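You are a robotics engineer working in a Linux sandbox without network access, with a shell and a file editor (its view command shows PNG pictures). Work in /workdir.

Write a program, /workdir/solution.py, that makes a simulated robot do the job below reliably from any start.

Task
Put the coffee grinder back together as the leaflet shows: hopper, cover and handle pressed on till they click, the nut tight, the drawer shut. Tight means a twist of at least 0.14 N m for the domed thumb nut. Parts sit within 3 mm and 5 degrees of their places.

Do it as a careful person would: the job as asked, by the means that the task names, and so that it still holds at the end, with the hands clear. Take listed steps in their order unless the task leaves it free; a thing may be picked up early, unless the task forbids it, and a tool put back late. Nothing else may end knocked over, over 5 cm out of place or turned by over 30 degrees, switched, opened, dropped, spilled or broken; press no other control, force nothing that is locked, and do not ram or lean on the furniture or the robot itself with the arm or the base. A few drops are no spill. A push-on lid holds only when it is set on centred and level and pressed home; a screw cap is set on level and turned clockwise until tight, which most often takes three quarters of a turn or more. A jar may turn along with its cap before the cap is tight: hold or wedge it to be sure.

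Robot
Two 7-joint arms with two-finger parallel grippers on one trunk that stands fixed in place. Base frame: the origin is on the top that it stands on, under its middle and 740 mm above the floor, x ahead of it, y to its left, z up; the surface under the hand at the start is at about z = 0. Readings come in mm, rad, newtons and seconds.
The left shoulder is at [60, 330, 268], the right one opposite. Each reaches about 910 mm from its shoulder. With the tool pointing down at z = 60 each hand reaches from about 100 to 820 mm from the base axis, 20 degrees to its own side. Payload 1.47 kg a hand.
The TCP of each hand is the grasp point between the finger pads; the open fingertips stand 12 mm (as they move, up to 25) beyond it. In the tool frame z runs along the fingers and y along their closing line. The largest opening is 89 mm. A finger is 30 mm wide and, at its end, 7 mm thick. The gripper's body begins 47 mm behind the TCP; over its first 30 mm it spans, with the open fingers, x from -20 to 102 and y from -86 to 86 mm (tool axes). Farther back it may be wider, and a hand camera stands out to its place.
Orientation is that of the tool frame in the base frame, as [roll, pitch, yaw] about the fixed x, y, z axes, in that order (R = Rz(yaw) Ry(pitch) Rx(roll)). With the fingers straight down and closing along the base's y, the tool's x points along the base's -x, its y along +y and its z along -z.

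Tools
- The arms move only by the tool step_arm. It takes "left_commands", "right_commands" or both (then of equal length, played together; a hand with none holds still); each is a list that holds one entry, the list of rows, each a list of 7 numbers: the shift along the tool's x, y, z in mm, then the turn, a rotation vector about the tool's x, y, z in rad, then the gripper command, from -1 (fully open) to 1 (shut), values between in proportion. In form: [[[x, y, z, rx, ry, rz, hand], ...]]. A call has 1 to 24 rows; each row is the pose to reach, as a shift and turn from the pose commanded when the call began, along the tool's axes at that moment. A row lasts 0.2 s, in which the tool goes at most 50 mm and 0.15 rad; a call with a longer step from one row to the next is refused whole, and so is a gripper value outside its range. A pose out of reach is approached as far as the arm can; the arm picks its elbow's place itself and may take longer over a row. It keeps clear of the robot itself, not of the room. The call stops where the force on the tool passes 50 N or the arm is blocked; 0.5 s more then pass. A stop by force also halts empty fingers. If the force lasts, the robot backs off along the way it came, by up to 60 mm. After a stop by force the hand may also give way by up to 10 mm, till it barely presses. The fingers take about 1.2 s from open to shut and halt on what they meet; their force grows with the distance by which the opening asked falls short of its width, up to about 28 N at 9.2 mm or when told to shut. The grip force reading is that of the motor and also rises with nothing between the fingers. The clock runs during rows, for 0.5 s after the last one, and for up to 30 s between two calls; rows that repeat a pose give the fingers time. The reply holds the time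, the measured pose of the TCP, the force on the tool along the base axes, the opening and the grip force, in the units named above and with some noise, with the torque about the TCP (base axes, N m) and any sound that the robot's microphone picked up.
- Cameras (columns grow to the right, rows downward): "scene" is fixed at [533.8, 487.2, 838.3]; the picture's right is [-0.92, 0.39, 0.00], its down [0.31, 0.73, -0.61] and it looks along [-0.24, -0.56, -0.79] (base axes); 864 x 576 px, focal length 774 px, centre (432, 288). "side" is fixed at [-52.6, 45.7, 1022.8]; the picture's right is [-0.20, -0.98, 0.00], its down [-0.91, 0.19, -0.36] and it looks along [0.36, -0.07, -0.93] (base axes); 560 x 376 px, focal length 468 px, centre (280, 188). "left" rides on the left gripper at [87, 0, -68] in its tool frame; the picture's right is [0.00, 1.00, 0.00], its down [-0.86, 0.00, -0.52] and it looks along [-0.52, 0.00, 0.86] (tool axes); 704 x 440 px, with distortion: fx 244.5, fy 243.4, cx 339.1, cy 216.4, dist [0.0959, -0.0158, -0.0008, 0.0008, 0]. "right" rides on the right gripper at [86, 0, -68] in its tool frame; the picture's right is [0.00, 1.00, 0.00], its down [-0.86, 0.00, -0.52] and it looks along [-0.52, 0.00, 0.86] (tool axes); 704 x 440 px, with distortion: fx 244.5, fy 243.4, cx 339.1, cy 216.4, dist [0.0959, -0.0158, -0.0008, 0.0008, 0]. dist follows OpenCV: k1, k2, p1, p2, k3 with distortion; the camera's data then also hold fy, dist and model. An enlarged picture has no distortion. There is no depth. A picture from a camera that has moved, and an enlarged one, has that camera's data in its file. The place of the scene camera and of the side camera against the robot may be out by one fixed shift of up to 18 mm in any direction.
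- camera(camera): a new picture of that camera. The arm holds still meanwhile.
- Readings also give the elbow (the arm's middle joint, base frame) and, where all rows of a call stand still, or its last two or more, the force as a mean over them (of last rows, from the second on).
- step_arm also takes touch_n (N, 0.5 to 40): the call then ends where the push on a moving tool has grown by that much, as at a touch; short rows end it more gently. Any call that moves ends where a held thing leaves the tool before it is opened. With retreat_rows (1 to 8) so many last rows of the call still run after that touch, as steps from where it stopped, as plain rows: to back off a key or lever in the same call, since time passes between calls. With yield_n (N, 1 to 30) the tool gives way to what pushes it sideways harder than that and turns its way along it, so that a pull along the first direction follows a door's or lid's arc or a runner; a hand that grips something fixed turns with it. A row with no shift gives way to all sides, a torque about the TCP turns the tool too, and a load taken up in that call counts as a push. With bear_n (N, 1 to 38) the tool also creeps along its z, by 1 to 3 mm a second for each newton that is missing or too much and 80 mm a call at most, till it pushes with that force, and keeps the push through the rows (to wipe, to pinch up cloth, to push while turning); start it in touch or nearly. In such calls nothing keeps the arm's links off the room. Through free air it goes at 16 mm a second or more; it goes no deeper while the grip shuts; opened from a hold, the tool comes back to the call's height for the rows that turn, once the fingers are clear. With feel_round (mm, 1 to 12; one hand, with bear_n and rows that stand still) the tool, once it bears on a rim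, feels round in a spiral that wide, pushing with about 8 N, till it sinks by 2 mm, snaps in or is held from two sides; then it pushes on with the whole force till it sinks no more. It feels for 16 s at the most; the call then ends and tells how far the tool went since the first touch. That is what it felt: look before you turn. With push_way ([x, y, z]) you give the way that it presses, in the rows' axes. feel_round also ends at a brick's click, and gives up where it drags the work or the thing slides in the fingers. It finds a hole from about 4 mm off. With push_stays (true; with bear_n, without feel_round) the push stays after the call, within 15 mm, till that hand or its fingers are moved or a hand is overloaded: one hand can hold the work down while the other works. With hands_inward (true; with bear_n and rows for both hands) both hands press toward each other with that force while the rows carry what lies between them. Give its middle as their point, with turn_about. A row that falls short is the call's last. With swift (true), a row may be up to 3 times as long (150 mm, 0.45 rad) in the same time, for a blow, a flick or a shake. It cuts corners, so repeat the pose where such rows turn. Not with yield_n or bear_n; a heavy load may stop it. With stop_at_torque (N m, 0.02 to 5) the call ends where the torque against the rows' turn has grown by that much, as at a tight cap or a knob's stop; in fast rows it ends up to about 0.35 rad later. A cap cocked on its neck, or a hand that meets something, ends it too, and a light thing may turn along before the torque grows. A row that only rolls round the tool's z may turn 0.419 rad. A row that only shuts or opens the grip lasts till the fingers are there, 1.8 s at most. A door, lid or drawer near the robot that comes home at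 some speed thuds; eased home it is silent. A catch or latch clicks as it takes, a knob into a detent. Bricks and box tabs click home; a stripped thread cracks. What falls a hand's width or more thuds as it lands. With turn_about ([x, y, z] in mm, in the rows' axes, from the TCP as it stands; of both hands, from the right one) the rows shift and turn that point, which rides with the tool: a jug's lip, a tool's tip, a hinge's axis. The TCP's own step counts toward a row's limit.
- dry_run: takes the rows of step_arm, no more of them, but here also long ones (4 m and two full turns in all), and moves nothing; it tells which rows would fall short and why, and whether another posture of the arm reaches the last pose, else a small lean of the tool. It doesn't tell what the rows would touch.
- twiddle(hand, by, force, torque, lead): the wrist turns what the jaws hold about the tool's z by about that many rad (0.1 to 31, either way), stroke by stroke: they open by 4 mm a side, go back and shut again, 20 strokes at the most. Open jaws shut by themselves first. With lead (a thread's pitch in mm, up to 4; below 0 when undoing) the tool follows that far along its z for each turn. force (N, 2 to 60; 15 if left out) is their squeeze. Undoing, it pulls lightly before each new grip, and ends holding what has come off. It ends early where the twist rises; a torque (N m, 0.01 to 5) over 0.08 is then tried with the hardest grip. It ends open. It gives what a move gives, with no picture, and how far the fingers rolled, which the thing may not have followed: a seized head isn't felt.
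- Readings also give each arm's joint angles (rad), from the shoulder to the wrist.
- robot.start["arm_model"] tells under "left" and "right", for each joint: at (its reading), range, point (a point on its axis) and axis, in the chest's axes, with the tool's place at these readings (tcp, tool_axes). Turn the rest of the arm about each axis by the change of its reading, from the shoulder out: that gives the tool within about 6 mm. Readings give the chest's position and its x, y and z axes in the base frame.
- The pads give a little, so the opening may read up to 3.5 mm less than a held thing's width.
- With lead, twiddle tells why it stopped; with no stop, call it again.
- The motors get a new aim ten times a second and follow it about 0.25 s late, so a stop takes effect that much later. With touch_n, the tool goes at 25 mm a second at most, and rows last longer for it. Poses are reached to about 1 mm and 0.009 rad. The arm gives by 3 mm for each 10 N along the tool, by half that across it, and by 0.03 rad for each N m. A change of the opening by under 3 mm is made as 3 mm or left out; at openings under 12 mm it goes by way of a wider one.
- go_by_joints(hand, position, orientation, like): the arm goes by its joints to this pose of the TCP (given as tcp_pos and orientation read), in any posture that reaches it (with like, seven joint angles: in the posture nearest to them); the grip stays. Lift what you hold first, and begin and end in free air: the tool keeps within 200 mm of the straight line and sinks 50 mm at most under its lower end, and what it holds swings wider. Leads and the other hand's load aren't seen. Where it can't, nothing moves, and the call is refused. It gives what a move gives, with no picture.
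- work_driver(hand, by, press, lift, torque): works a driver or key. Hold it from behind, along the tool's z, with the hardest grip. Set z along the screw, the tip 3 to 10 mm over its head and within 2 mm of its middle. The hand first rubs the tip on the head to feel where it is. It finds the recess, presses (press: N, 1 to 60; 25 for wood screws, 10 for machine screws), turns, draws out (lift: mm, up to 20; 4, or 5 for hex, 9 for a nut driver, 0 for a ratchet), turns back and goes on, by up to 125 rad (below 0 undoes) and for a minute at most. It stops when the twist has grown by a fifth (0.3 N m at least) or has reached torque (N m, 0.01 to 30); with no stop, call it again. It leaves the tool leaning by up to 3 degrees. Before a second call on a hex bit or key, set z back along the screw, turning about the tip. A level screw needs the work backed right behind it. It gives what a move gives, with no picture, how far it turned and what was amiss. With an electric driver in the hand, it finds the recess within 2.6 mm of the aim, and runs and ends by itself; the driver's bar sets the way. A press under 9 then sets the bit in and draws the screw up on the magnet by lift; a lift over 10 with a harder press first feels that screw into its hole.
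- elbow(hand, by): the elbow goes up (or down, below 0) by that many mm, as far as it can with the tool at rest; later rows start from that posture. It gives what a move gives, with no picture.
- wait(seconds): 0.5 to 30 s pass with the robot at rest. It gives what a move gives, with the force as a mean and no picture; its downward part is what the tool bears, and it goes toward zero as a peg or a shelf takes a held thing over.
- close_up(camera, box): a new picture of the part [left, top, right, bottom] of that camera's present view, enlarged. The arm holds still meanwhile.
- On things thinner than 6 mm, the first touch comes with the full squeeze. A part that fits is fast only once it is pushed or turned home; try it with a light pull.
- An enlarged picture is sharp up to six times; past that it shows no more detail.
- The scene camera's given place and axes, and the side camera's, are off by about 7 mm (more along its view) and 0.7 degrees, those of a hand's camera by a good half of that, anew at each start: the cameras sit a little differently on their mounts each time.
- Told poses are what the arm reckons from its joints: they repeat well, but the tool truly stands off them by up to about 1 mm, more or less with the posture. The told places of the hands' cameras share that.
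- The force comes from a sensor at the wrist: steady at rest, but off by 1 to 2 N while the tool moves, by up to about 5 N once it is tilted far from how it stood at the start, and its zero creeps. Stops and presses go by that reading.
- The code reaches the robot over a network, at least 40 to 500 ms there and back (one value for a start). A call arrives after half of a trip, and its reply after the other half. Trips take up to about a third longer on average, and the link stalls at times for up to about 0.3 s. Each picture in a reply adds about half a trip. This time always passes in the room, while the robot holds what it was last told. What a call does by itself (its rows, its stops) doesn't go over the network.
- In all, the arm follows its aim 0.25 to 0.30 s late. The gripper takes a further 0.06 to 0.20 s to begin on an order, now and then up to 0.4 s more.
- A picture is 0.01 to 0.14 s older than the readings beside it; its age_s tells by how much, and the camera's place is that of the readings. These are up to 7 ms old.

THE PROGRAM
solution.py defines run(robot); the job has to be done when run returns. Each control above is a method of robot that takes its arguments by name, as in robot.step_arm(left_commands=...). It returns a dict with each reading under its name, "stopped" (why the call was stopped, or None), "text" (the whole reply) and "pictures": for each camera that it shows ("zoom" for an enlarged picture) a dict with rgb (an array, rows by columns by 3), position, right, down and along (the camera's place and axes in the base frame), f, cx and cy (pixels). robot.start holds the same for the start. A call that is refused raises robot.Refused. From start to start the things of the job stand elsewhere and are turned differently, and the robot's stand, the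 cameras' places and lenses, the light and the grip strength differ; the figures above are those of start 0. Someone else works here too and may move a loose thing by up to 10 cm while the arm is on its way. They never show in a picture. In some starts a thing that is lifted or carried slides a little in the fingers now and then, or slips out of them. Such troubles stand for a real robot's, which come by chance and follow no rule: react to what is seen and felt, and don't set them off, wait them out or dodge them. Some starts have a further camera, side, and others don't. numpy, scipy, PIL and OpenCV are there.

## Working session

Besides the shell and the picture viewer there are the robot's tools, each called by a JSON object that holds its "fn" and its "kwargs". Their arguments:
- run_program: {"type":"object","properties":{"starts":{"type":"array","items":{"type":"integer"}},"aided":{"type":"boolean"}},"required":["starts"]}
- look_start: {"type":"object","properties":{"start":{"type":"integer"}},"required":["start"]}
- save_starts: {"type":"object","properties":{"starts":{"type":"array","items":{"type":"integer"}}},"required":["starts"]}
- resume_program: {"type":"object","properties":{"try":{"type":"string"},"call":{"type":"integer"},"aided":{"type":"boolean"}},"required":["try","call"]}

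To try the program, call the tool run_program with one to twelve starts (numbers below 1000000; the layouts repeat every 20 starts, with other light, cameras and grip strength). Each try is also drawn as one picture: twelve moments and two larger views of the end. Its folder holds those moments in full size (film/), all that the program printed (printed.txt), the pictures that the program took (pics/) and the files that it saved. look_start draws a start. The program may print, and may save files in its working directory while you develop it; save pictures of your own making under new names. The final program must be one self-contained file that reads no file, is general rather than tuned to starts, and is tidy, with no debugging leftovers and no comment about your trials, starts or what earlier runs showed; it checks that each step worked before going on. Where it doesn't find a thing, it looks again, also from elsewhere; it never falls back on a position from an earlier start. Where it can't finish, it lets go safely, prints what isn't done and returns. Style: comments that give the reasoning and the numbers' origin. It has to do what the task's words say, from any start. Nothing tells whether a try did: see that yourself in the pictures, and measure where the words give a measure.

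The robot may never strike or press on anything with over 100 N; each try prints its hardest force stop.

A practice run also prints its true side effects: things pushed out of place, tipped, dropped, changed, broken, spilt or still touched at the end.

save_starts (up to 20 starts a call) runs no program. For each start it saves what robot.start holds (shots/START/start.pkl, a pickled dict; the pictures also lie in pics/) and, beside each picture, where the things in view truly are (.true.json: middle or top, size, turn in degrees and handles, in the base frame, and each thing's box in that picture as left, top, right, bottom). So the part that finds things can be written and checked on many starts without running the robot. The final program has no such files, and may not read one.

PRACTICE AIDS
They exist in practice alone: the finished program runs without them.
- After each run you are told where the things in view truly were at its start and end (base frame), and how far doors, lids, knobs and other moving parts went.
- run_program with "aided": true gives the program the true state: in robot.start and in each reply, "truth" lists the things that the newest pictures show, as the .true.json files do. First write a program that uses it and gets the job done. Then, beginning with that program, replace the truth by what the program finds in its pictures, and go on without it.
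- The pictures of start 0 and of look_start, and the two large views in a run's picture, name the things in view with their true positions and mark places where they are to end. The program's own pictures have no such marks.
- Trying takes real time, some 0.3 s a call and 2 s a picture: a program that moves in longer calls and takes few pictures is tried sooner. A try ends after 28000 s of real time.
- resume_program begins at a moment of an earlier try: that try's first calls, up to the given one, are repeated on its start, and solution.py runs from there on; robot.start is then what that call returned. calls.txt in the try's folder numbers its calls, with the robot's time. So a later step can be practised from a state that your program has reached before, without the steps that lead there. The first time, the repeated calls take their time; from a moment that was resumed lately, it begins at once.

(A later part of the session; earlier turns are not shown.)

View /workdir/runs/075_start150/film.png

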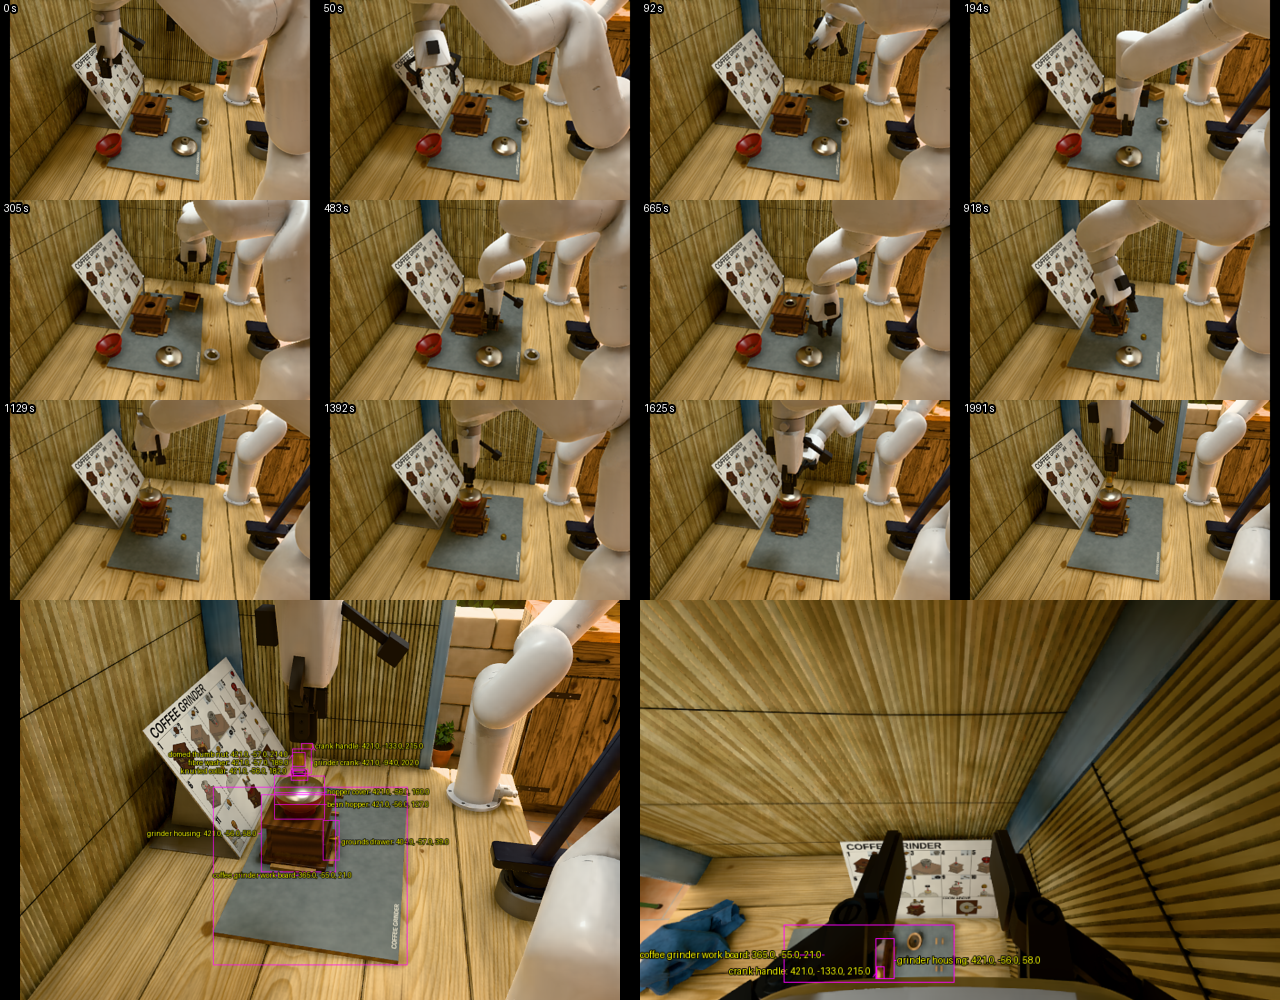

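{"fn": "run_program", "kwargs": {"starts": [145,148,151,152,153,157,138,139]}}

```text
start 145: the program ran to its end; ended at 1832 s after 910 calls; force stops 0; side effects: none; picture: runs/077_start145/film.png
truly, at the start (base frame, mm): grounds drawer middle [229.0, -83.0, 29.0], turned 94.0 degrees; burr ring middle [307.0, 210.0, 16.0], turned -54.0 degrees; burr spindle middle [475.0, -180.0, 86.0], turned -90.0 degrees; knurled collar middle [475.0, -250.0, 20.0], turned -90.0 degrees; fibre washer middle [415.0, -250.0, 20.0], turned -90.0 degrees; grinder crank middle [373.0, -245.0, 30.0], turned 43.0 degrees; bean hopper middle [486.0, 88.0, 32.0], turned 23.0 degrees; hopper cover middle [280.0, 81.0, 29.0], turned -180.0 degrees; domed thumb nut middle [429.0, -333.0, 10.0], turned -153.0 degrees; crank handle middle [424.0, 217.0, 17.0], turned 49.0 degrees; grinder housing middle [420.0, -55.0, 58.0], turned -90.0 degrees; coffee grinder leaflet middle [635.0, -218.0, 133.0], turned -91.0 degrees; coffee grinder work board middle [365.0, -55.0, 21.0], turned -90.0 degrees
truly, at the end (base frame, mm): grounds drawer middle [404.0, -55.0, 39.0], turned -90.0 degrees; burr ring middle [421.0, -55.0, 99.0], turned -83.0 degrees; burr spindle middle [421.0, -55.0, 139.0], turned -105.0 degrees; knurled collar middle [421.0, -55.0, 182.0], turned -66.0 degrees; fibre washer middle [421.0, -55.0, 189.0], turned -111.0 degrees; grinder crank middle [422.0, -92.0, 202.0], turned -90.0 degrees; bean hopper middle [421.0, -55.0, 127.0], turned -22.0 degrees; hopper cover middle [421.0, -55.0, 160.0], turned -149.0 degrees; domed thumb nut middle [422.0, -56.0, 214.0], turned -4.0 degrees; crank handle middle [422.0, -132.0, 215.0],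 turned 82.0 degrees; grinder housing middle [421.0, -55.0, 58.0], turned -90.0 degrees; coffee grinder work board middle [365.0, -55.0, 21.0], turned -90.0 degrees
Done: finding the grinder
Done: drawer
Done: burr ring
Done: spindle
Done: hopper
Done: cover
Done: collar
Done: washer
Done: crank
Done: nut
Trying again: the handle is no longer where it was
Done: handle
Done: last check

start 148: the program ran to its end; ended at 1698 s after 917 calls; force stops 0; side effects: none; picture: runs/077_start148/film.png
truly, at the start (base frame, mm): grounds drawer middle [209.0, -241.0, 28.0], turned 88.0 degrees; burr ring middle [296.0, 13.0, 26.0], turned 159.0 degrees; burr spindle middle [475.0, -180.0, 86.0], turned -90.0 degrees; knurled collar middle [475.0, -250.0, 20.0], turned -90.0 degrees; fibre washer middle [415.0, -250.0, 20.0], turned -90.0 degrees; grinder crank middle [385.0, -347.0, 12.0], turned -109.0 degrees; bean hopper middle [510.0, 114.0, 32.0], turned 116.0 degrees; hopper cover middle [301.0, 238.0, 19.0], turned -165.0 degrees; domed thumb nut middle [401.0, -164.0, 20.0], turned 89.0 degrees; crank handle middle [241.0, -103.0, 27.0], turned 163.0 degrees; grinder housing middle [420.0, -55.0, 58.0], turned -90.0 degrees; coffee grinder work board middle [365.0, -55.0, 21.0], turned -90.0 degrees; coffee grinder leaflet middle [632.0, -204.0, 133.0], turned -89.0 degrees
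truly, at the end (base frame, mm): grounds drawer middle [404.0, -54.0, 39.0], turned -90.0 degrees; burr ring middle [422.0, -54.0, 99.0], turned -67.0 degrees; burr spindle middle [422.0, -55.0, 139.0], turned -106.0 degrees; knurled collar middle [422.0, -55.0, 182.0], turned -47.0 degrees; fibre washer middle [422.0, -55.0, 189.0], turned -142.0 degrees; grinder crank middle [421.0, -92.0, 202.0], turned -91.0 degrees; bean hopper middle [421.0, -54.0, 127.0], turned 71.0 degrees; hopper cover middle [421.0, -54.0, 160.0], turned 165.0 degrees; domed thumb nut middle [422.0, -55.0, 214.0], turned 12.0 degrees; crank handle middle [421.0, -131.0, 215.0], turned -169.0 degrees; grinder housing middle [421.0, -54.0, 58.0], turned -90.0 degrees; coffee grinder work board middle [365.0, -55.0, 21.0], turned -90.0 degrees
Done: finding the grinder
Done: drawer
Done: burr ring
Done: spindle
Done: hopper
Done: cover
Done: collar
Done: washer
Done: crank
Done: nut
Done: handle
Done: last check

start 151: the program ran to its end; ended at 1955 s after 1090 calls; force stops 0; side effects: none; picture: runs/077_start151/film.png
truly, at the start (base frame, mm): grounds drawer middle [273.0, -180.0, 29.0], turned 37.0 degrees; burr ring middle [186.0, 39.0, 23.0], turned 60.0 degrees; burr spindle middle [475.0, -180.0, 86.0], turned -90.0 degrees; knurled collar middle [475.0, -250.0, 20.0], turned -90.0 degrees; fibre washer middle [415.0, -250.0, 20.0], turned -90.0 degrees; grinder crank middle [373.0, -210.0, 30.0], turned -90.0 degrees; bean hopper middle [274.0, 237.0, 22.0], turned 10.0 degrees; hopper cover middle [507.0, 147.0, 27.0], turned -55.0 degrees; domed thumb nut middle [478.0, -339.0, 10.0], turned 135.0 degrees; crank handle middle [483.0, 38.0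, 27.0], turned 86.0 degrees; grinder housing middle [420.0, -55.0, 58.0], turned -90.0 degrees; coffee grinder work board middle [365.0, -55.0, 21.0], turned -90.0 degrees; coffee grinder leaflet middle [630.0, -220.0, 133.0], turned -90.0 degrees
truly, at the end (base frame, mm): grounds drawer middle [404.0, -56.0, 39.0], turned -90.0 degrees; burr ring middle [421.0, -56.0, 99.0], turned -38.0 degrees; burr spindle middle [421.0, -56.0, 139.0], turned -105.0 degrees; knurled collar middle [421.0, -56.0, 182.0], turned -47.0 degrees; fibre washer middle [422.0, -56.0, 189.0], turned -138.0 degrees; grinder crank middle [421.0, -94.0, 202.0], turned -90.0 degrees; bean hopper middle [421.0, -56.0, 127.0], turned 4.0 degrees; hopper cover middle [421.0, -56.0, 160.0], turned -116.0 degrees; domed thumb nut middle [421.0, -57.0, 214.0], turned -83.0 degrees; crank handle middle [421.0, -133.0, 215.0], turned -66.0 degrees; grinder housing middle [421.0, -56.0, 58.0], turned -90.0 degrees; coffee grinder work board middle [365.0, -55.0, 21.0], turned -90.0 degrees
Done: finding the grinder
Done: drawer
Trying again: it slipped out of the fingers
Trying again: it slipped out of the fingers
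Done: burr ring
Done: spindle
Trying again: it slipped out of the fingers
Trying again: it slipped out of the fingers
Done: hopper
Done: cover
Done: collar
Done: washer
Done: crank
Done: nut
Done: handle
Done: last check

start 152: the program ran to its end; ended at 1744 s after 900 calls; force stops 0; side effects: none; picture: runs/077_start152/film.png
truly, at the start (base frame, mm): grounds drawer middle [183.0, -63.0, 29.0], turned 160.0 degrees; burr ring middle [186.0, 92.0, 26.0], turned 40.0 degrees; burr spindle middle [425.0, -180.0, 86.0], turned -90.0 degrees; knurled collar middle [425.0, -250.0, 20.0], turned -90.0 degrees; fibre washer middle [365.0, -250.0, 20.0], turned -90.0 degrees; grinder crank middle [325.0, -284.0, 22.0], turned -30.0 degrees; bean hopper middle [407.0, 204.0, 27.0], turned -105.0 degrees; hopper cover middle [293.0, 115.0, 29.0], turned -90.0 degrees; domed thumb nut middle [363.0, -160.0, 20.0], turned -25.0 degrees; crank handle middle [211.0, 178.0, 27.0], turned 82.0 degrees; grinder housing middle [370.0, -55.0, 58.0], turned -90.0 degrees; coffee grinder leaflet middle [580.0, -220.0, 133.0], turned -90.0 degrees; coffee grinder work board middle [315.0, -55.0, 21.0], turned -90.0 degrees; orange hand towel middle [502.0, -490.0, 573.0], its own corners [[650.0, -484.0, 422.0], [355.0, -474.0, 417.0], [357.0, -491.0, 439.0], [649.0, -495.0, 434.0]], 5% lying open; blue hand towel middle [158.0, -487.0, 585.0], its own corners [[285.0, -486.0, 433.0], [48.0, -479.0, 444.0], [23.0, -490.0, 456.0], [293.0, -497.0, 461.0]], 6% lying open
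truly, at the end (base frame, mm): grounds drawer middle [354.0, -54.0, 39.0], turned -90.0 degrees; burr ring middle [371.0, -55.0, 99.0], turned 54.0 degrees; burr spindle middle [371.0, -55.0, 139.0], turned -106.0 degrees; knurled collar middle [371.0, -55.0, 182.0], turned -56.0 degrees; fibre washer middle [371.0, -55.0, 189.0], turned -85.0 degrees; grinder crank middle [370.0, -93.0, 202.0], turned -91.0 degrees; bean hopper middle [371.0, -55.0, 127.0], turned -107.0 degrees; hopper cover middle [371.0, -55.0, 160.0], turned -120.0 degrees; domed thumb nut middle [371.0, -56.0, 214.0], turned -165.0 degrees; crank handle middle [369.0, -132.0, 215.0], turned 113.0 degrees; orange hand towel middle [502.0, -490.0, 573.0], its own corners [[650.0, -484.0, 422.0], [355.0, -474.0, 417.0], [357.0, -491.0, 439.0], [649.0, -495.0, 434.0]], 5% lying open; grinder housing middle [371.0, -55.0, 58.0], turned -90.0 degrees; blue hand towel middle [158.0, -487.0, 585.0], its own corners [[285.0, -486.0, 433.0], [48.0, -479.0, 444.0], [23.0, -490.0, 456.0], [293.0, -497.0, 461.0]], 6% lying open; coffee grinder work board middle [315.0, -55.0, 21.0], turned -90.0 degrees
Done: finding the grinder
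Done: drawer
Done: burr ring
Trying again: it slipped out of the fingers
Done: spindle
Done: hopper
Done: cover
Done: collar
Done: washer
Done: crank
Done: nut
Done: handle
Done: last check

start 153: the program ran to its end; ended at 1907 s after 923 calls; force stops 0; side effects: none; picture: runs/077_start153/film.png
truly, at the start (base frame, mm): grounds drawer middle [200.0, -278.0, 29.0], turned -34.0 degrees; burr ring middle [249.0, 189.0, 16.0], turned 4.0 degrees; burr spindle middle [425.0, -230.0, 86.0], turned -90.0 degrees; knurled collar middle [425.0, -300.0, 20.0], turned -90.0 degrees; fibre washer middle [365.0, -300.0, 20.0], turned -90.0 degrees; grinder crank middle [323.0, -260.0, 30.0], turned -90.0 degrees; bean hopper middle [413.0, 118.0, 32.0], turned 113.0 degrees; hopper cover middle [181.0, -48.0, 29.0], turned -116.0 degrees; domed thumb nut middle [370.0, -230.0, 20.0], turned -90.0 degrees; crank handle middle [186.0, 160.0, 17.0], turned -74.0 degrees; grinder housing middle [370.0, -105.0, 58.0], turned -90.0 degrees; coffee grinder work board middle [315.0, -105.0, 21.0], turned -90.0 degrees; coffee grinder leaflet middle [584.0, -269.0, 133.0], turned -92.0 degrees
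truly, at the end (base frame, mm): grounds drawer middle [354.0, -106.0, 39.0], turned -90.0 degrees; burr ring middle [371.0, -106.0, 99.0], turned -27.0 degrees; burr spindle middle [371.0, -106.0, 139.0], turned -106.0 degrees; knurled collar middle [371.0, -106.0, 182.0], turned -76.0 degrees; fibre washer middle [371.0, -106.0, 189.0], turned -144.0 degrees; grinder crank middle [371.0, -144.0, 202.0], turned -91.0 degrees; bean hopper middle [371.0, -106.0, 127.0], turned 54.0 degrees; hopper cover middle [371.0, -106.0, 160.0], turned -100.0 degrees; domed thumb nut middle [371.0, -107.0, 214.0], turned 59.0 degrees; crank handle middle [370.0, -183.0, 215.0], turned 0.0 degrees; grinder housing middle [371.0, -106.0, 58.0], turned -90.0 degrees; coffee grinder work board middle [315.0, -105.0, 21.0], turned -90.0 degrees
Done: finding the grinder
Done: drawer
Done: burr ring
Done: spindle
Done: hopper
Trying again: it slipped out of the fingers
Done: cover
Done: collar
Done: washer
Done: crank
Done: nut
Done: handle
Done: last check

start 157: the program ran to its end; ended at 1644 s after 920 calls; force stops 0; side effects: none; picture: runs/077_start157/film.png
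truly, at the start (base frame, mm): grounds drawer middle [252.0, -94.0, 29.0], turned 165.0 degrees; burr ring middle [372.0, 226.0, 16.0], turned 150.0 degrees; burr spindle middle [475.0, -180.0, 86.0], turned -90.0 degrees; knurled collar middle [475.0, -250.0, 20.0], turned -90.0 degrees; fibre washer middle [415.0, -250.0, 20.0], turned -90.0 degrees; grinder crank middle [394.0, -271.0, 22.0], turned -180.0 degrees; bean hopper middle [519.0, 177.0, 27.0], turned -17.0 degrees; hopper cover middle [367.0, 72.0, 29.0], turned 94.0 degrees; domed thumb nut middle [487.0, -314.0, 10.0], turned 94.0 degrees; crank handle middle [282.0, 234.0, 17.0], turned -90.0 degrees; grinder housing middle [420.0, -55.0, 58.0], turned -90.0 degrees; coffee grinder work board middle [365.0, -55.0, 21.0], turned -90.0 degrees; coffee grinder leaflet middle [637.0, -176.0, 133.0], turned -89.0 degrees
truly, at the end (base frame, mm): grounds drawer middle [403.0, -56.0, 39.0], turned -90.0 degrees; burr ring middle [420.0, -56.0, 99.0], turned 0.0 degrees; burr spindle middle [420.0, -56.0, 139.0], turned -104.0 degrees; knurled collar middle [421.0, -56.0, 182.0], turned -134.0 degrees; fibre washer middle [421.0, -56.0, 189.0], turned -52.0 degrees; grinder crank middle [421.0, -94.0, 202.0], turned -89.0 degrees; bean hopper middle [421.0, -56.0, 127.0], turned -15.0 degrees; hopper cover middle [421.0, -56.0, 160.0], turned -27.0 degrees; domed thumb nut middle [420.0, -57.0, 214.0], turned 10.0 degrees; crank handle middle [421.0, -133.0, 215.0], turned -89.0 degrees; grinder housing middle [421.0, -56.0, 58.0], turned -90.0 degrees; coffee grinder work board middle [365.0, -55.0, 21.0], turned -90.0 degrees
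Done: finding the grinder
Done: drawer
Done: burr ring
Done: spindle
Done: hopper
Done: cover
Done: collar
Done: washer
Done: crank
Done: nut
Done: handle
Done: last check

start 138: the program ran to its end; ended at 4326 s after 3012 calls; force stops 0; side effects: box grinder spindle is still touched; picture: runs/077_start138/film.png
truly, at the start (base frame, mm): grounds drawer middle [243.0, -253.0, 29.0], turned 52.0 degrees; burr ring middle [293.0, 32.0, 26.0], turned -114.0 degrees; burr spindle middle [475.0, -180.0, 86.0], turned -90.0 degrees; knurled collar middle [475.0, -250.0, 20.0], turned -90.0 degrees; fibre washer middle [415.0, -250.0, 20.0], turned -90.0 degrees; grinder crank middle [394.0, -311.0, 18.0], turned -39.0 degrees; bean hopper middle [415.0, 96.0, 32.0], turned -179.0 degrees; hopper cover middle [274.0, -83.0, 29.0], turned -138.0 degrees; domed thumb nut middle [475.0, -329.0, 10.0], turned -103.0 degrees; crank handle middle [414.0, 195.0, 17.0], turned -42.0 degrees; blue hand towel middle [208.0, -487.0, 585.0], its own corners [[335.0, -486.0, 433.0], [98.0, -479.0, 444.0], [73.0, -490.0, 456.0], [343.0, -497.0, 461.0]], 6% lying open; grinder housing middle [420.0, -55.0, 58.0], turned -90.0 degrees; coffee grinder leaflet middle [637.0, -109.0, 133.0], turned -91.0 degrees; coffee grinder work board middle [365.0, -55.0, 21.0], turned -90.0 degrees
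truly, at the end (base frame, mm): grounds drawer middle [404.0, -55.0, 39.0], turned -90.0 degrees; burr ring middle [422.0, -54.0, 99.0], turned -97.0 degrees; burr spindle middle [487.0, -196.0, 124.0], turned -107.0 degrees; knurled collar middle [475.0, -250.0, 20.0], turned -90.0 degrees; fibre washer middle [415.0, -250.0, 20.0], turned -90.0 degrees; grinder crank middle [394.0, -314.0, 18.0], turned -38.0 degrees; bean hopper middle [415.0, 96.0, 32.0], turned -179.0 degrees; hopper cover middle [161.0, 85.0, 19.0], turned -168.0 degrees; domed thumb nut middle [475.0, -329.0, 10.0], turned -103.0 degrees; crank handle middle [414.0, 195.0, 17.0], turned -42.0 degrees; grinder housing middle [421.0, -55.0, 58.0], turned -90.0 degrees; coffee grinder leaflet middle [637.0, -109.0, 133.0], turned -91.0 degrees; coffee grinder work board middle [365.0, -55.0, 21.0], turned -90.0 degrees; blue hand towel middle [208.0, -487.0, 585.0], its own corners [[335.0, -486.0, 433.0], [98.0, -479.0, 444.0], [73.0, -490.0, 456.0], [343.0, -497.0, 461.0]], 6% lying open
Done: finding the grinder
Done: drawer
Done: burr ring
Trying again: the hand met something on its way
While making safe: the spindle does not go in
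While making safe: the spindle does not go in
Trying again: the spindle does not go in
While making safe: the spindle does not go in
While making safe: the spindle does not go in
Trying again: the spindle does not go in
While making safe: the spindle does not go in
While making safe: the spindle does not go in
Trying again: the spindle does not go in
While making safe: the spindle does not go in
While making safe: the spindle does not go in
Trying again: the spindle does not go in
While making safe: the spindle does not go in
While making safe: the spindle does not go in
Trying again: the spindle does not go in
While making safe: the spindle does not go in
While making safe: the spindle does not go in
Trying again: the spindle does not go in
While making safe: the spindle does not go in
While making safe: the spindle does not go in
Trying again: the spindle does not go in
While making safe: the spindle does not go in
While making safe: the spindle does not go in
Not done: spindle, hopper, cover, collar, washer, crank, nut, handle, last check

start 139: the program ran to its end; ended at 1595 s after 871 calls; force stops 0; side effects: none; picture: runs/077_start139/film.png
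truly, at the start (base frame, mm): grounds drawer middle [292.0, -242.0, 29.0], turned -124.0 degrees; burr ring middle [305.0, 77.0, 26.0], turned -173.0 degrees; burr spindle middle [475.0, -180.0, 86.0], turned -90.0 degrees; knurled collar middle [475.0, -250.0, 20.0], turned -90.0 degrees; fibre washer middle [415.0, -250.0, 20.0], turned -90.0 degrees; grinder crank middle [406.0, -278.0, 22.0], turned 112.0 degrees; bean hopper middle [506.0, 120.0, 32.0], turned -45.0 degrees; hopper cover middle [346.0, 194.0, 26.0], turned -96.0 degrees; domed thumb nut middle [474.0, -332.0, 10.0], turned 34.0 degrees; crank handle middle [235.0, -77.0, 27.0], turned 142.0 degrees; grinder housing middle [420.0, -55.0, 58.0], turned -90.0 degrees; coffee grinder leaflet middle [630.0, -220.0, 133.0], turned -90.0 degrees; coffee grinder work board middle [365.0, -55.0, 21.0], turned -90.0 degrees
truly, at the end (base frame, mm): grounds drawer middle [404.0, -56.0, 39.0], turned -90.0 degrees; burr ring middle [421.0, -56.0, 99.0], turned 157.0 degrees; burr spindle middle [422.0, -56.0, 139.0], turned -106.0 degrees; knurled collar middle [421.0, -56.0, 182.0], turned -46.0 degrees; fibre washer middle [422.0, -57.0, 189.0], turned -154.0 degrees; grinder crank middle [421.0, -94.0, 202.0], turned -91.0 degrees; bean hopper middle [421.0, -56.0, 127.0], turned -91.0 degrees; hopper cover middle [421.0, -56.0, 160.0], turned -50.0 degrees; domed thumb nut middle [422.0, -57.0, 214.0], turned 152.0 degrees; crank handle middle [421.0, -133.0, 215.0], turned 139.0 degrees; grinder housing middle [421.0, -56.0, 58.0], turned -90.0 degrees; coffee grinder work board middle [365.0, -55.0, 21.0], turned -90.0 degrees
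Done: finding the grinder
Done: drawer
Done: burr ring
Done: spindle
Done: hopper
Done: cover
Done: collar
Done: washer
Done: crank
Done: nut
Done: handle
Done: last check
```

View /workdir/runs/077_start138/film.png

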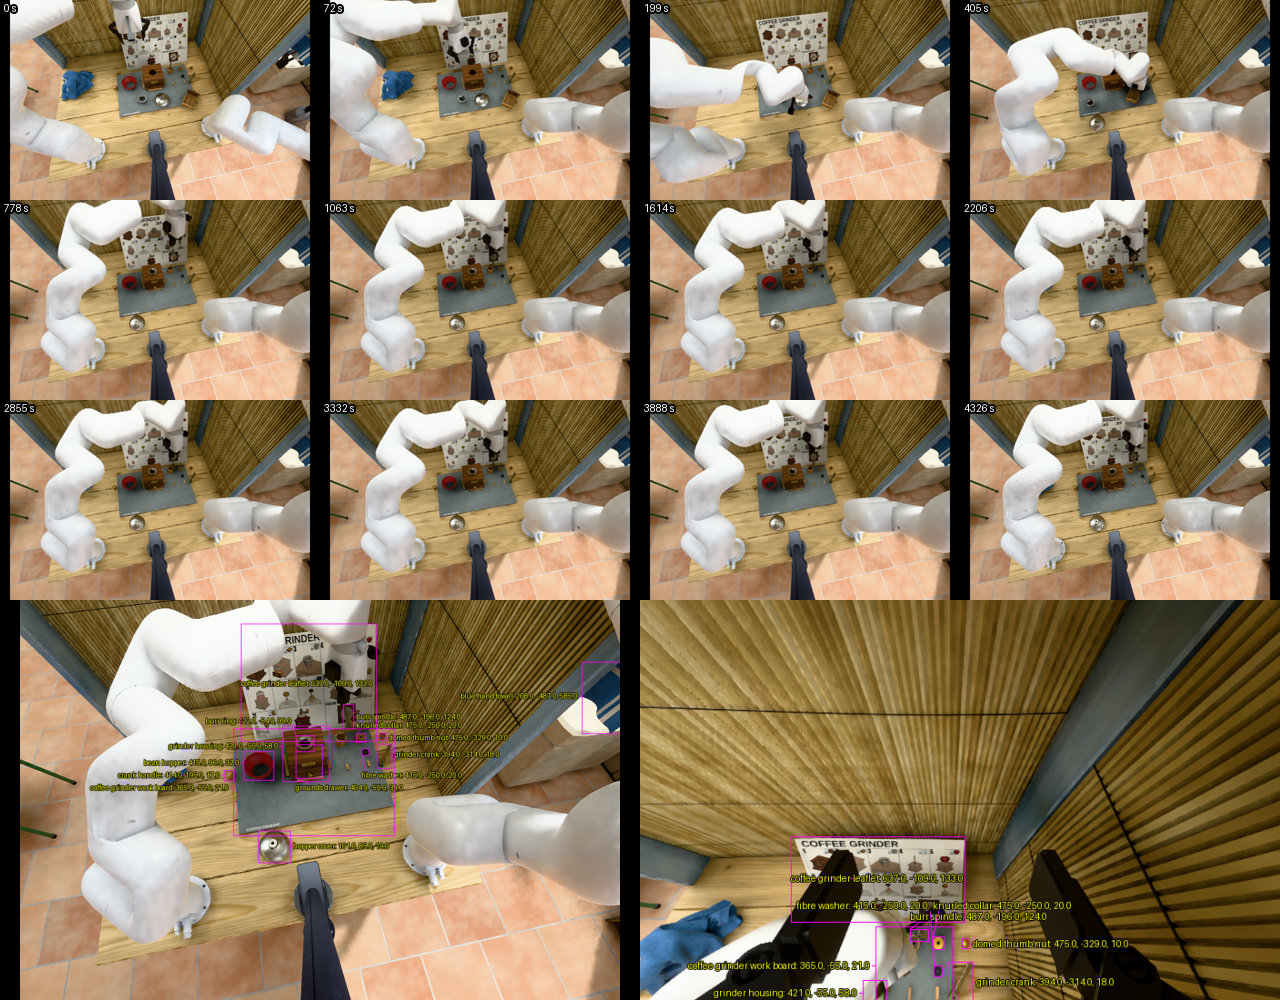

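```bash
cd /workdir && grep -n "def \|^class " solution.py | sed -n 1,200p | cut -c1-90 | tr '\n' ';' | cut -c1-7000; echo; awk '$1>=255 && $1<=420' runs/077_start138/calls.txt | cut -c1-110 | tr '\n' ';'
```

```text
35:def shift(*v):;41:def turn(vector):;47:def inv(T):;54:def apply(T, points):;58:def rotvec(T):;62:def norm(v):;66:def about(point, vector):;71:def swing(a, b):;79:def between(A, B, share):;85:def tilt_of(T):;89:def yaw_of(T):;93:def wrap(angle):;97:def circle(n):;102:def spaced(a, b, step):;111:class Box:;112:    def __init__(self, x, y, z):;115:    def distance(self, P):;120:    def hides(self, P, eye):;126:    def corners(self):;129:    def surface(self, step):;134:    def lines(self):;138:class Lathe:;141:    def __init__(self, outline, frame=np.eye(4)):;148:    def distance(self, P):;157:    def hides(self, P, eye):;180:    def rings(self, rows, step):;187:    def surface(self, step):;191:    def edges(self, eye, step):;212:class Shape:;215:    def __init__(self, solids, step=2.0, marks=()):;236:    def distance(self, P):;239:    def hides(self, P, eye):;242:    def edges(self, eye):;251:def ring_mark(radius, z, n=40):;256:def square_mark(half, z):;316:def tip_z(gap):;321:def fingers(gap):;334:def frame_of(picture):;341:class Mount:;344:    def __init__(self, told):;348:def clearness(gx, gy, nx, ny):;355:class View:;360:    def __init__(self, picture, mount, gap, aim):;371:    def camera(self):;374:    def project(self, P, camera=None):;378:    def shows(self, P, others=()):;387:    def pixels_per_mm(self, point):;391:    def brightness(self, P):;396:    def without(self, things):;406:    def slope(self, level):;428:    def edge_strength(self, u, normal, offsets, level):;435:class Contour:;441:    def __init__(self, shape, T, views, reach, others):;475: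    def peaks(self):;483:    def sweep(self, freedom, rng):;502:    def settle(self, freedom):;509:        def near(width, beside=0.0):;522:def freedom_of(shifts=(), turns=(), mount=(0, 0)):;529:class Match:;533:    def __init__(self, pose, support=0.0, count=0):;537:def fit(shape, T, views, freedom, reach, others=(), finest=3.0):;572:class Trouble(Exception):;576:class Knock(Trouble):;580:class NoRoom(Trouble):;584:def easiest(options, cost):;591:class Chain:;594:    def __init__(self, start, side):;607:    def forward(self, q):;619:    def solve(self, T, seed=None):;641:    def droop(self, q):;648:    def links(self, q):;659:def joint_line(a, b, step):;666:def hand_cloud(gap):;670:def hand_points(tool, gap):;674:class Room:;694:    def __init__(self):;700:    def listen(self, reply):;704:    def ground(self, P):;710:    def to_furniture(self, P, clear_of_feet=slice(None)):;722:    def to_ground(self, P):;728:    def to_towel(self, P):;731:    def fixed(self):;735:    def others(self, *names):;739:class Obstacles:;742:    def __init__(self, room, things, other_hand=None):;754:    def to_solids(self, P):;758:    def to_things(self, tool, boxes):;769:    def to_hand(self, tool, gap):;772:    def to_load(self, P):;775:    def to_links(self, centres):;783:class Hand:;786:    def __init__(self, robot, side, room):;796:    def obstacles(self, *skip):;801:    def read(self, reply):;810:    def stopped(self, reply):;818:    def play(self, poses, touch=None, give_way=None):;836:    def line(self, T, step=30.0, rest=1, touch=None):;840:    def settle(self, T, step=10.0):;847:    def set_gap(self, gap, give_way=None):;852:    def resting_force(self):;858:    def clearance(self, obstacles, q):;871:    def strain(self, tool, gap, obstacles, least=1.5):;882:    def needed(q, margin,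 ends):;886:    def route(self, goal, obstacles):;893:        def above(q):;905:        def clear(a, b, margin):;924:    def random_route(self, goal, obstacles):;930:        def room(q):;936:        def advance(a, b):;943:        def grow(tree, aim, most):;951:        def branch(tree):;977:    def by_joints(self, q):;983:    def swing_to(self, q):;1003:    def go_to(self, goal):;1020:    def travel(self, T):;1028:    def park(self):;1039:    def look(self, point, half):;1052:    def look_round(self, point, half, distance, count, steep=0.0, hidden_by=()):;1072:        def cost(option):;1093:class Survey:;1100:    def __init__(self, views, low, high, top=None):;1109:    def edge_maps(self, view):;1124:    def outline(self, shape, way):;1133:    def scores(self, shape, R, middles, seen):;1161:    def candidates(self, shape, stances, others, count):;1190:    def stances(self, room, part, thorough):;1220:class Pinch:;1225:    def __init__(self, point, closing, width, past, cost=0.0, leans=np.arange(-15, 16;1229:    def axes(self, lean):;1236:class Grip:;1243:    def __init__(self, pinch, lean, down, height, own, nearby):;1264:def round_pinches(height, width, past, cost=0.0):;1268:def flat_pinches(point, way, width, past, cost=0.0):;1272:def tipped(*degrees):;1276:class Part:;1280:    def __init__(self, shape, pinches, rests, home, round=True):;1284:    def stance(self, rest, grip):;1347:class Handling:;1348:    def __init__(self, robot):;1362:    def pose(self, name):;1365:    def home(self, name):;1368:    def note(self, name, T):;1374:    def survey(self, centres):;1379:    def survey_housing(self):;1385:    def cells(self, wide=False):;1391:    def fit_freely(self, name, T, views, reach, finest=3.0):;1408:    def matches(self, survey, name, thorough):;1429:    def take_stock(self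):;1442:    def look_closely(self, name, T, least=SURE):;1471:    def levelled(self, name, match, views):;1484:    def locate(self, name):;1504:    def search(self, name, survey):;1510:    def misses(self, tool):;1515:    def check_arrival(self, tool, within):;1522:    def grips(self, name, T):;1534:    def grips_leaning(self, name, T, more):;1561:    def go_over(self, tool, gap, height=HOVER):;1570:    def pick(self, name, grip):;1598:    def seen_in_hand(self, held):;1613:    def check_load(self):;1631:    def rise(self):;1646:    def fetch(self, name, goal_for):;1660:    def make_room(self, name):;1662:        def apart(other):;1678:    def free_places(self, name, taken):;1693:    def free_goals(self, name, grips):;1717:    def free_goal(self, name, grips, goal_for=None):;1730:    def strain_along(self, tool, grip, heights, obstacles):;1739:    def move_aside(self, name, goal_for=None):;1745:    def put_down(self, goal):;1755:    def put_back(self):;1766:    def release(self, seated=False):;1775:    def feed(self, start, end, zero, play, seat, touch=2.5):;1789:        def tool(depth, offset):;1818:    def recover(self):;1848:class Job(Handling):;1852:    def __init__(self, robot):;1859:    def in_place(self, name):;1872:    def find_housing(self):;1887:    def set_bench(self, T):;1892:    def expect_spindle(self):;1897:    def calibrate(self):;1911:    def get_ready(self):;1921:    def see_housing(self):;1931:    def see_spindle(self):;1951:    def bring_out(self):;1961:    def barred(self, name):;1970:    def move_aside(self, name, goal_for=None):;1984:    def work_with(self, side):;1991:    def fit_drawer(self):;2003:    def drawer_entered(self):;2007:    def clear_runway(self):;2008:        def in_the_way(name):;2018:    def enter_drawer(self):;2024:        def goal_for(

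255 487.0 s step_arm;256 489.6 s step_arm;257 490.9 s step_arm;258 492.8 s step_arm;259 494.5 s go_by_joints;260 495.8 s go_by_joints;261 496.0 s close_up;262 499.6 s go_by_joints;263 499.8 s close_up;264 502.9 s go_by_joints;265 503.1 s close_up;266 505.1 s go_by_joints;267 505.3 s close_up;268 509.1 s go_by_joints;269 509.3 s close_up;270 512.3 s go_by_joints;271 512.5 s close_up;272 515.5 s go_by_joints;273 515.6 s close_up;274 520.0 s go_by_joints;275 520.1 s close_up;276 522.6 s go_by_joints;277 522.8 s close_up;278 534.0 s step_arm;279 535.1 s step_arm;280 537.4 s go_by_joints;281 537.6 s close_up;282 538.9 s step_arm;283 540.1 s step_arm;284 541.3 s step_arm;285 542.5 s step_arm;286 545.4 s step_arm;287 546.5 s step_arm;288 547.7 s step_arm;289 548.8 s step_arm;290 550.0 s step_arm;291 552.1 s step_arm;292 553.2 s step_arm;293 553.4 s close_up;294 555.4 s step_arm;295 557.4 s go_by_joints;296 558.8 s go_by_joints;297 559.0 s close_up;298 560.5 s wait;299 561.8 s step_arm;300 563.0 s step_arm;301 564.1 s step_arm;302 565.3 s step_arm;303 570.8 s step_arm;304 572.8 s step_arm;305 574.1 s step_arm;306 575.3 s step_arm;307 577.0 s step_arm;308 579.1 s go_by_joints;309 579.3 s close_up;310 582.5 s go_by_joints;311 582.6 s close_up;312 587.9 s go_by_joints;313 588.1 s close_up;314 598.1 s go_by_joints;315 598.3 s close_up;316 602.1 s go_by_joints;317 602.2 s close_up;318 605.6 s go_by_joints;319 605.8 s close_up;320 614.0 s step_arm;321 615.1 s step_arm;322 617.7 s go_by_joints;323 618.8 s go_by_joints;324 619.0 s close_up;325 622.1 s step_arm;326 623.6 s step_arm;327 624.8 s step_arm;328 624.9 s close_up;329 626.9 s step_arm;330 628.4 s go_by_joints;331 629.9 s go_by_joints;332 631.4 s step_arm;333 633.1 s step_arm;334 634.5 s go_by_joints;335 636.1 s go_by_joints;336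 637.3 s wait;337 638.4 s step_arm;338 639.5 s step_arm;339 640.7 s step_arm;340 641.9 s step_arm;341 646.3 s step_arm;342 647.6 s wait;343 648.7 s step_arm;344 649.8 s step_arm;345 651.0 s step_arm;346 652.1 s step_arm;347 653.3 s step_arm;348 655.6 s step_arm;349 656.7 s wait;350 657.9 s step_arm;351 659.0 s step_arm;352 660.2 s step_arm;353 661.3 s step_arm;354 662.5 s step_arm;355 664.6 s step_arm;356 665.8 s wait;357 666.9 s step_arm;358 668.1 s step_arm;359 670.1 s step_arm;360 671.3 s wait;361 672.4 s step_arm;362 673.6 s step_arm;363 674.7 s step_arm;364 676.0 s step_arm;365 677.2 s step_arm;366 679.1 s step_arm;367 680.3 s wait;368 681.5 s step_arm;369 682.7 s step_arm;370 683.8 s step_arm;371 684.9 s step_arm;372 686.1 s step_arm;373 688.2 s step_arm;374 689.3 s wait;375 690.5 s step_arm;376 691.9 s step_arm;377 693.0 s step_arm;378 694.2 s step_arm;379 695.3 s step_arm;380 697.5 s step_arm;381 698.7 s wait;382 700.0 s step_arm;383 701.4 s step_arm;384 702.5 s step_arm;385 703.7 s step_arm;386 704.8 s step_arm;387 707.0 s step_arm;388 708.2 s wait;389 709.3 s step_arm;390 710.6 s step_arm;391 711.8 s step_arm;392 713.0 s step_arm;393 714.1 s step_arm;394 716.4 s step_arm;395 717.5 s wait;396 718.7 s step_arm;397 719.9 s step_arm;398 721.0 s step_arm;399 722.2 s step_arm;400 723.3 s step_arm;401 725.5 s step_arm;402 726.6 s wait;403 727.8 s step_arm;404 729.1 s step_arm;405 730.3 s step_arm;406 731.5 s step_arm;407 732.6 s step_arm;408 734.8 s step_arm;409 736.0 s wait;410 737.4 s step_arm;411 738.8 s step_arm;412 739.9 s step_arm;413 741.1 s step_arm;414 742.2 s step_arm;415 744.1 s step_arm;416 745.3 s wait;417 746.5 s step_arm;418 748.1 s step_arm;419 749.3 s step_arm;420 750.4 s step_arm;
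```

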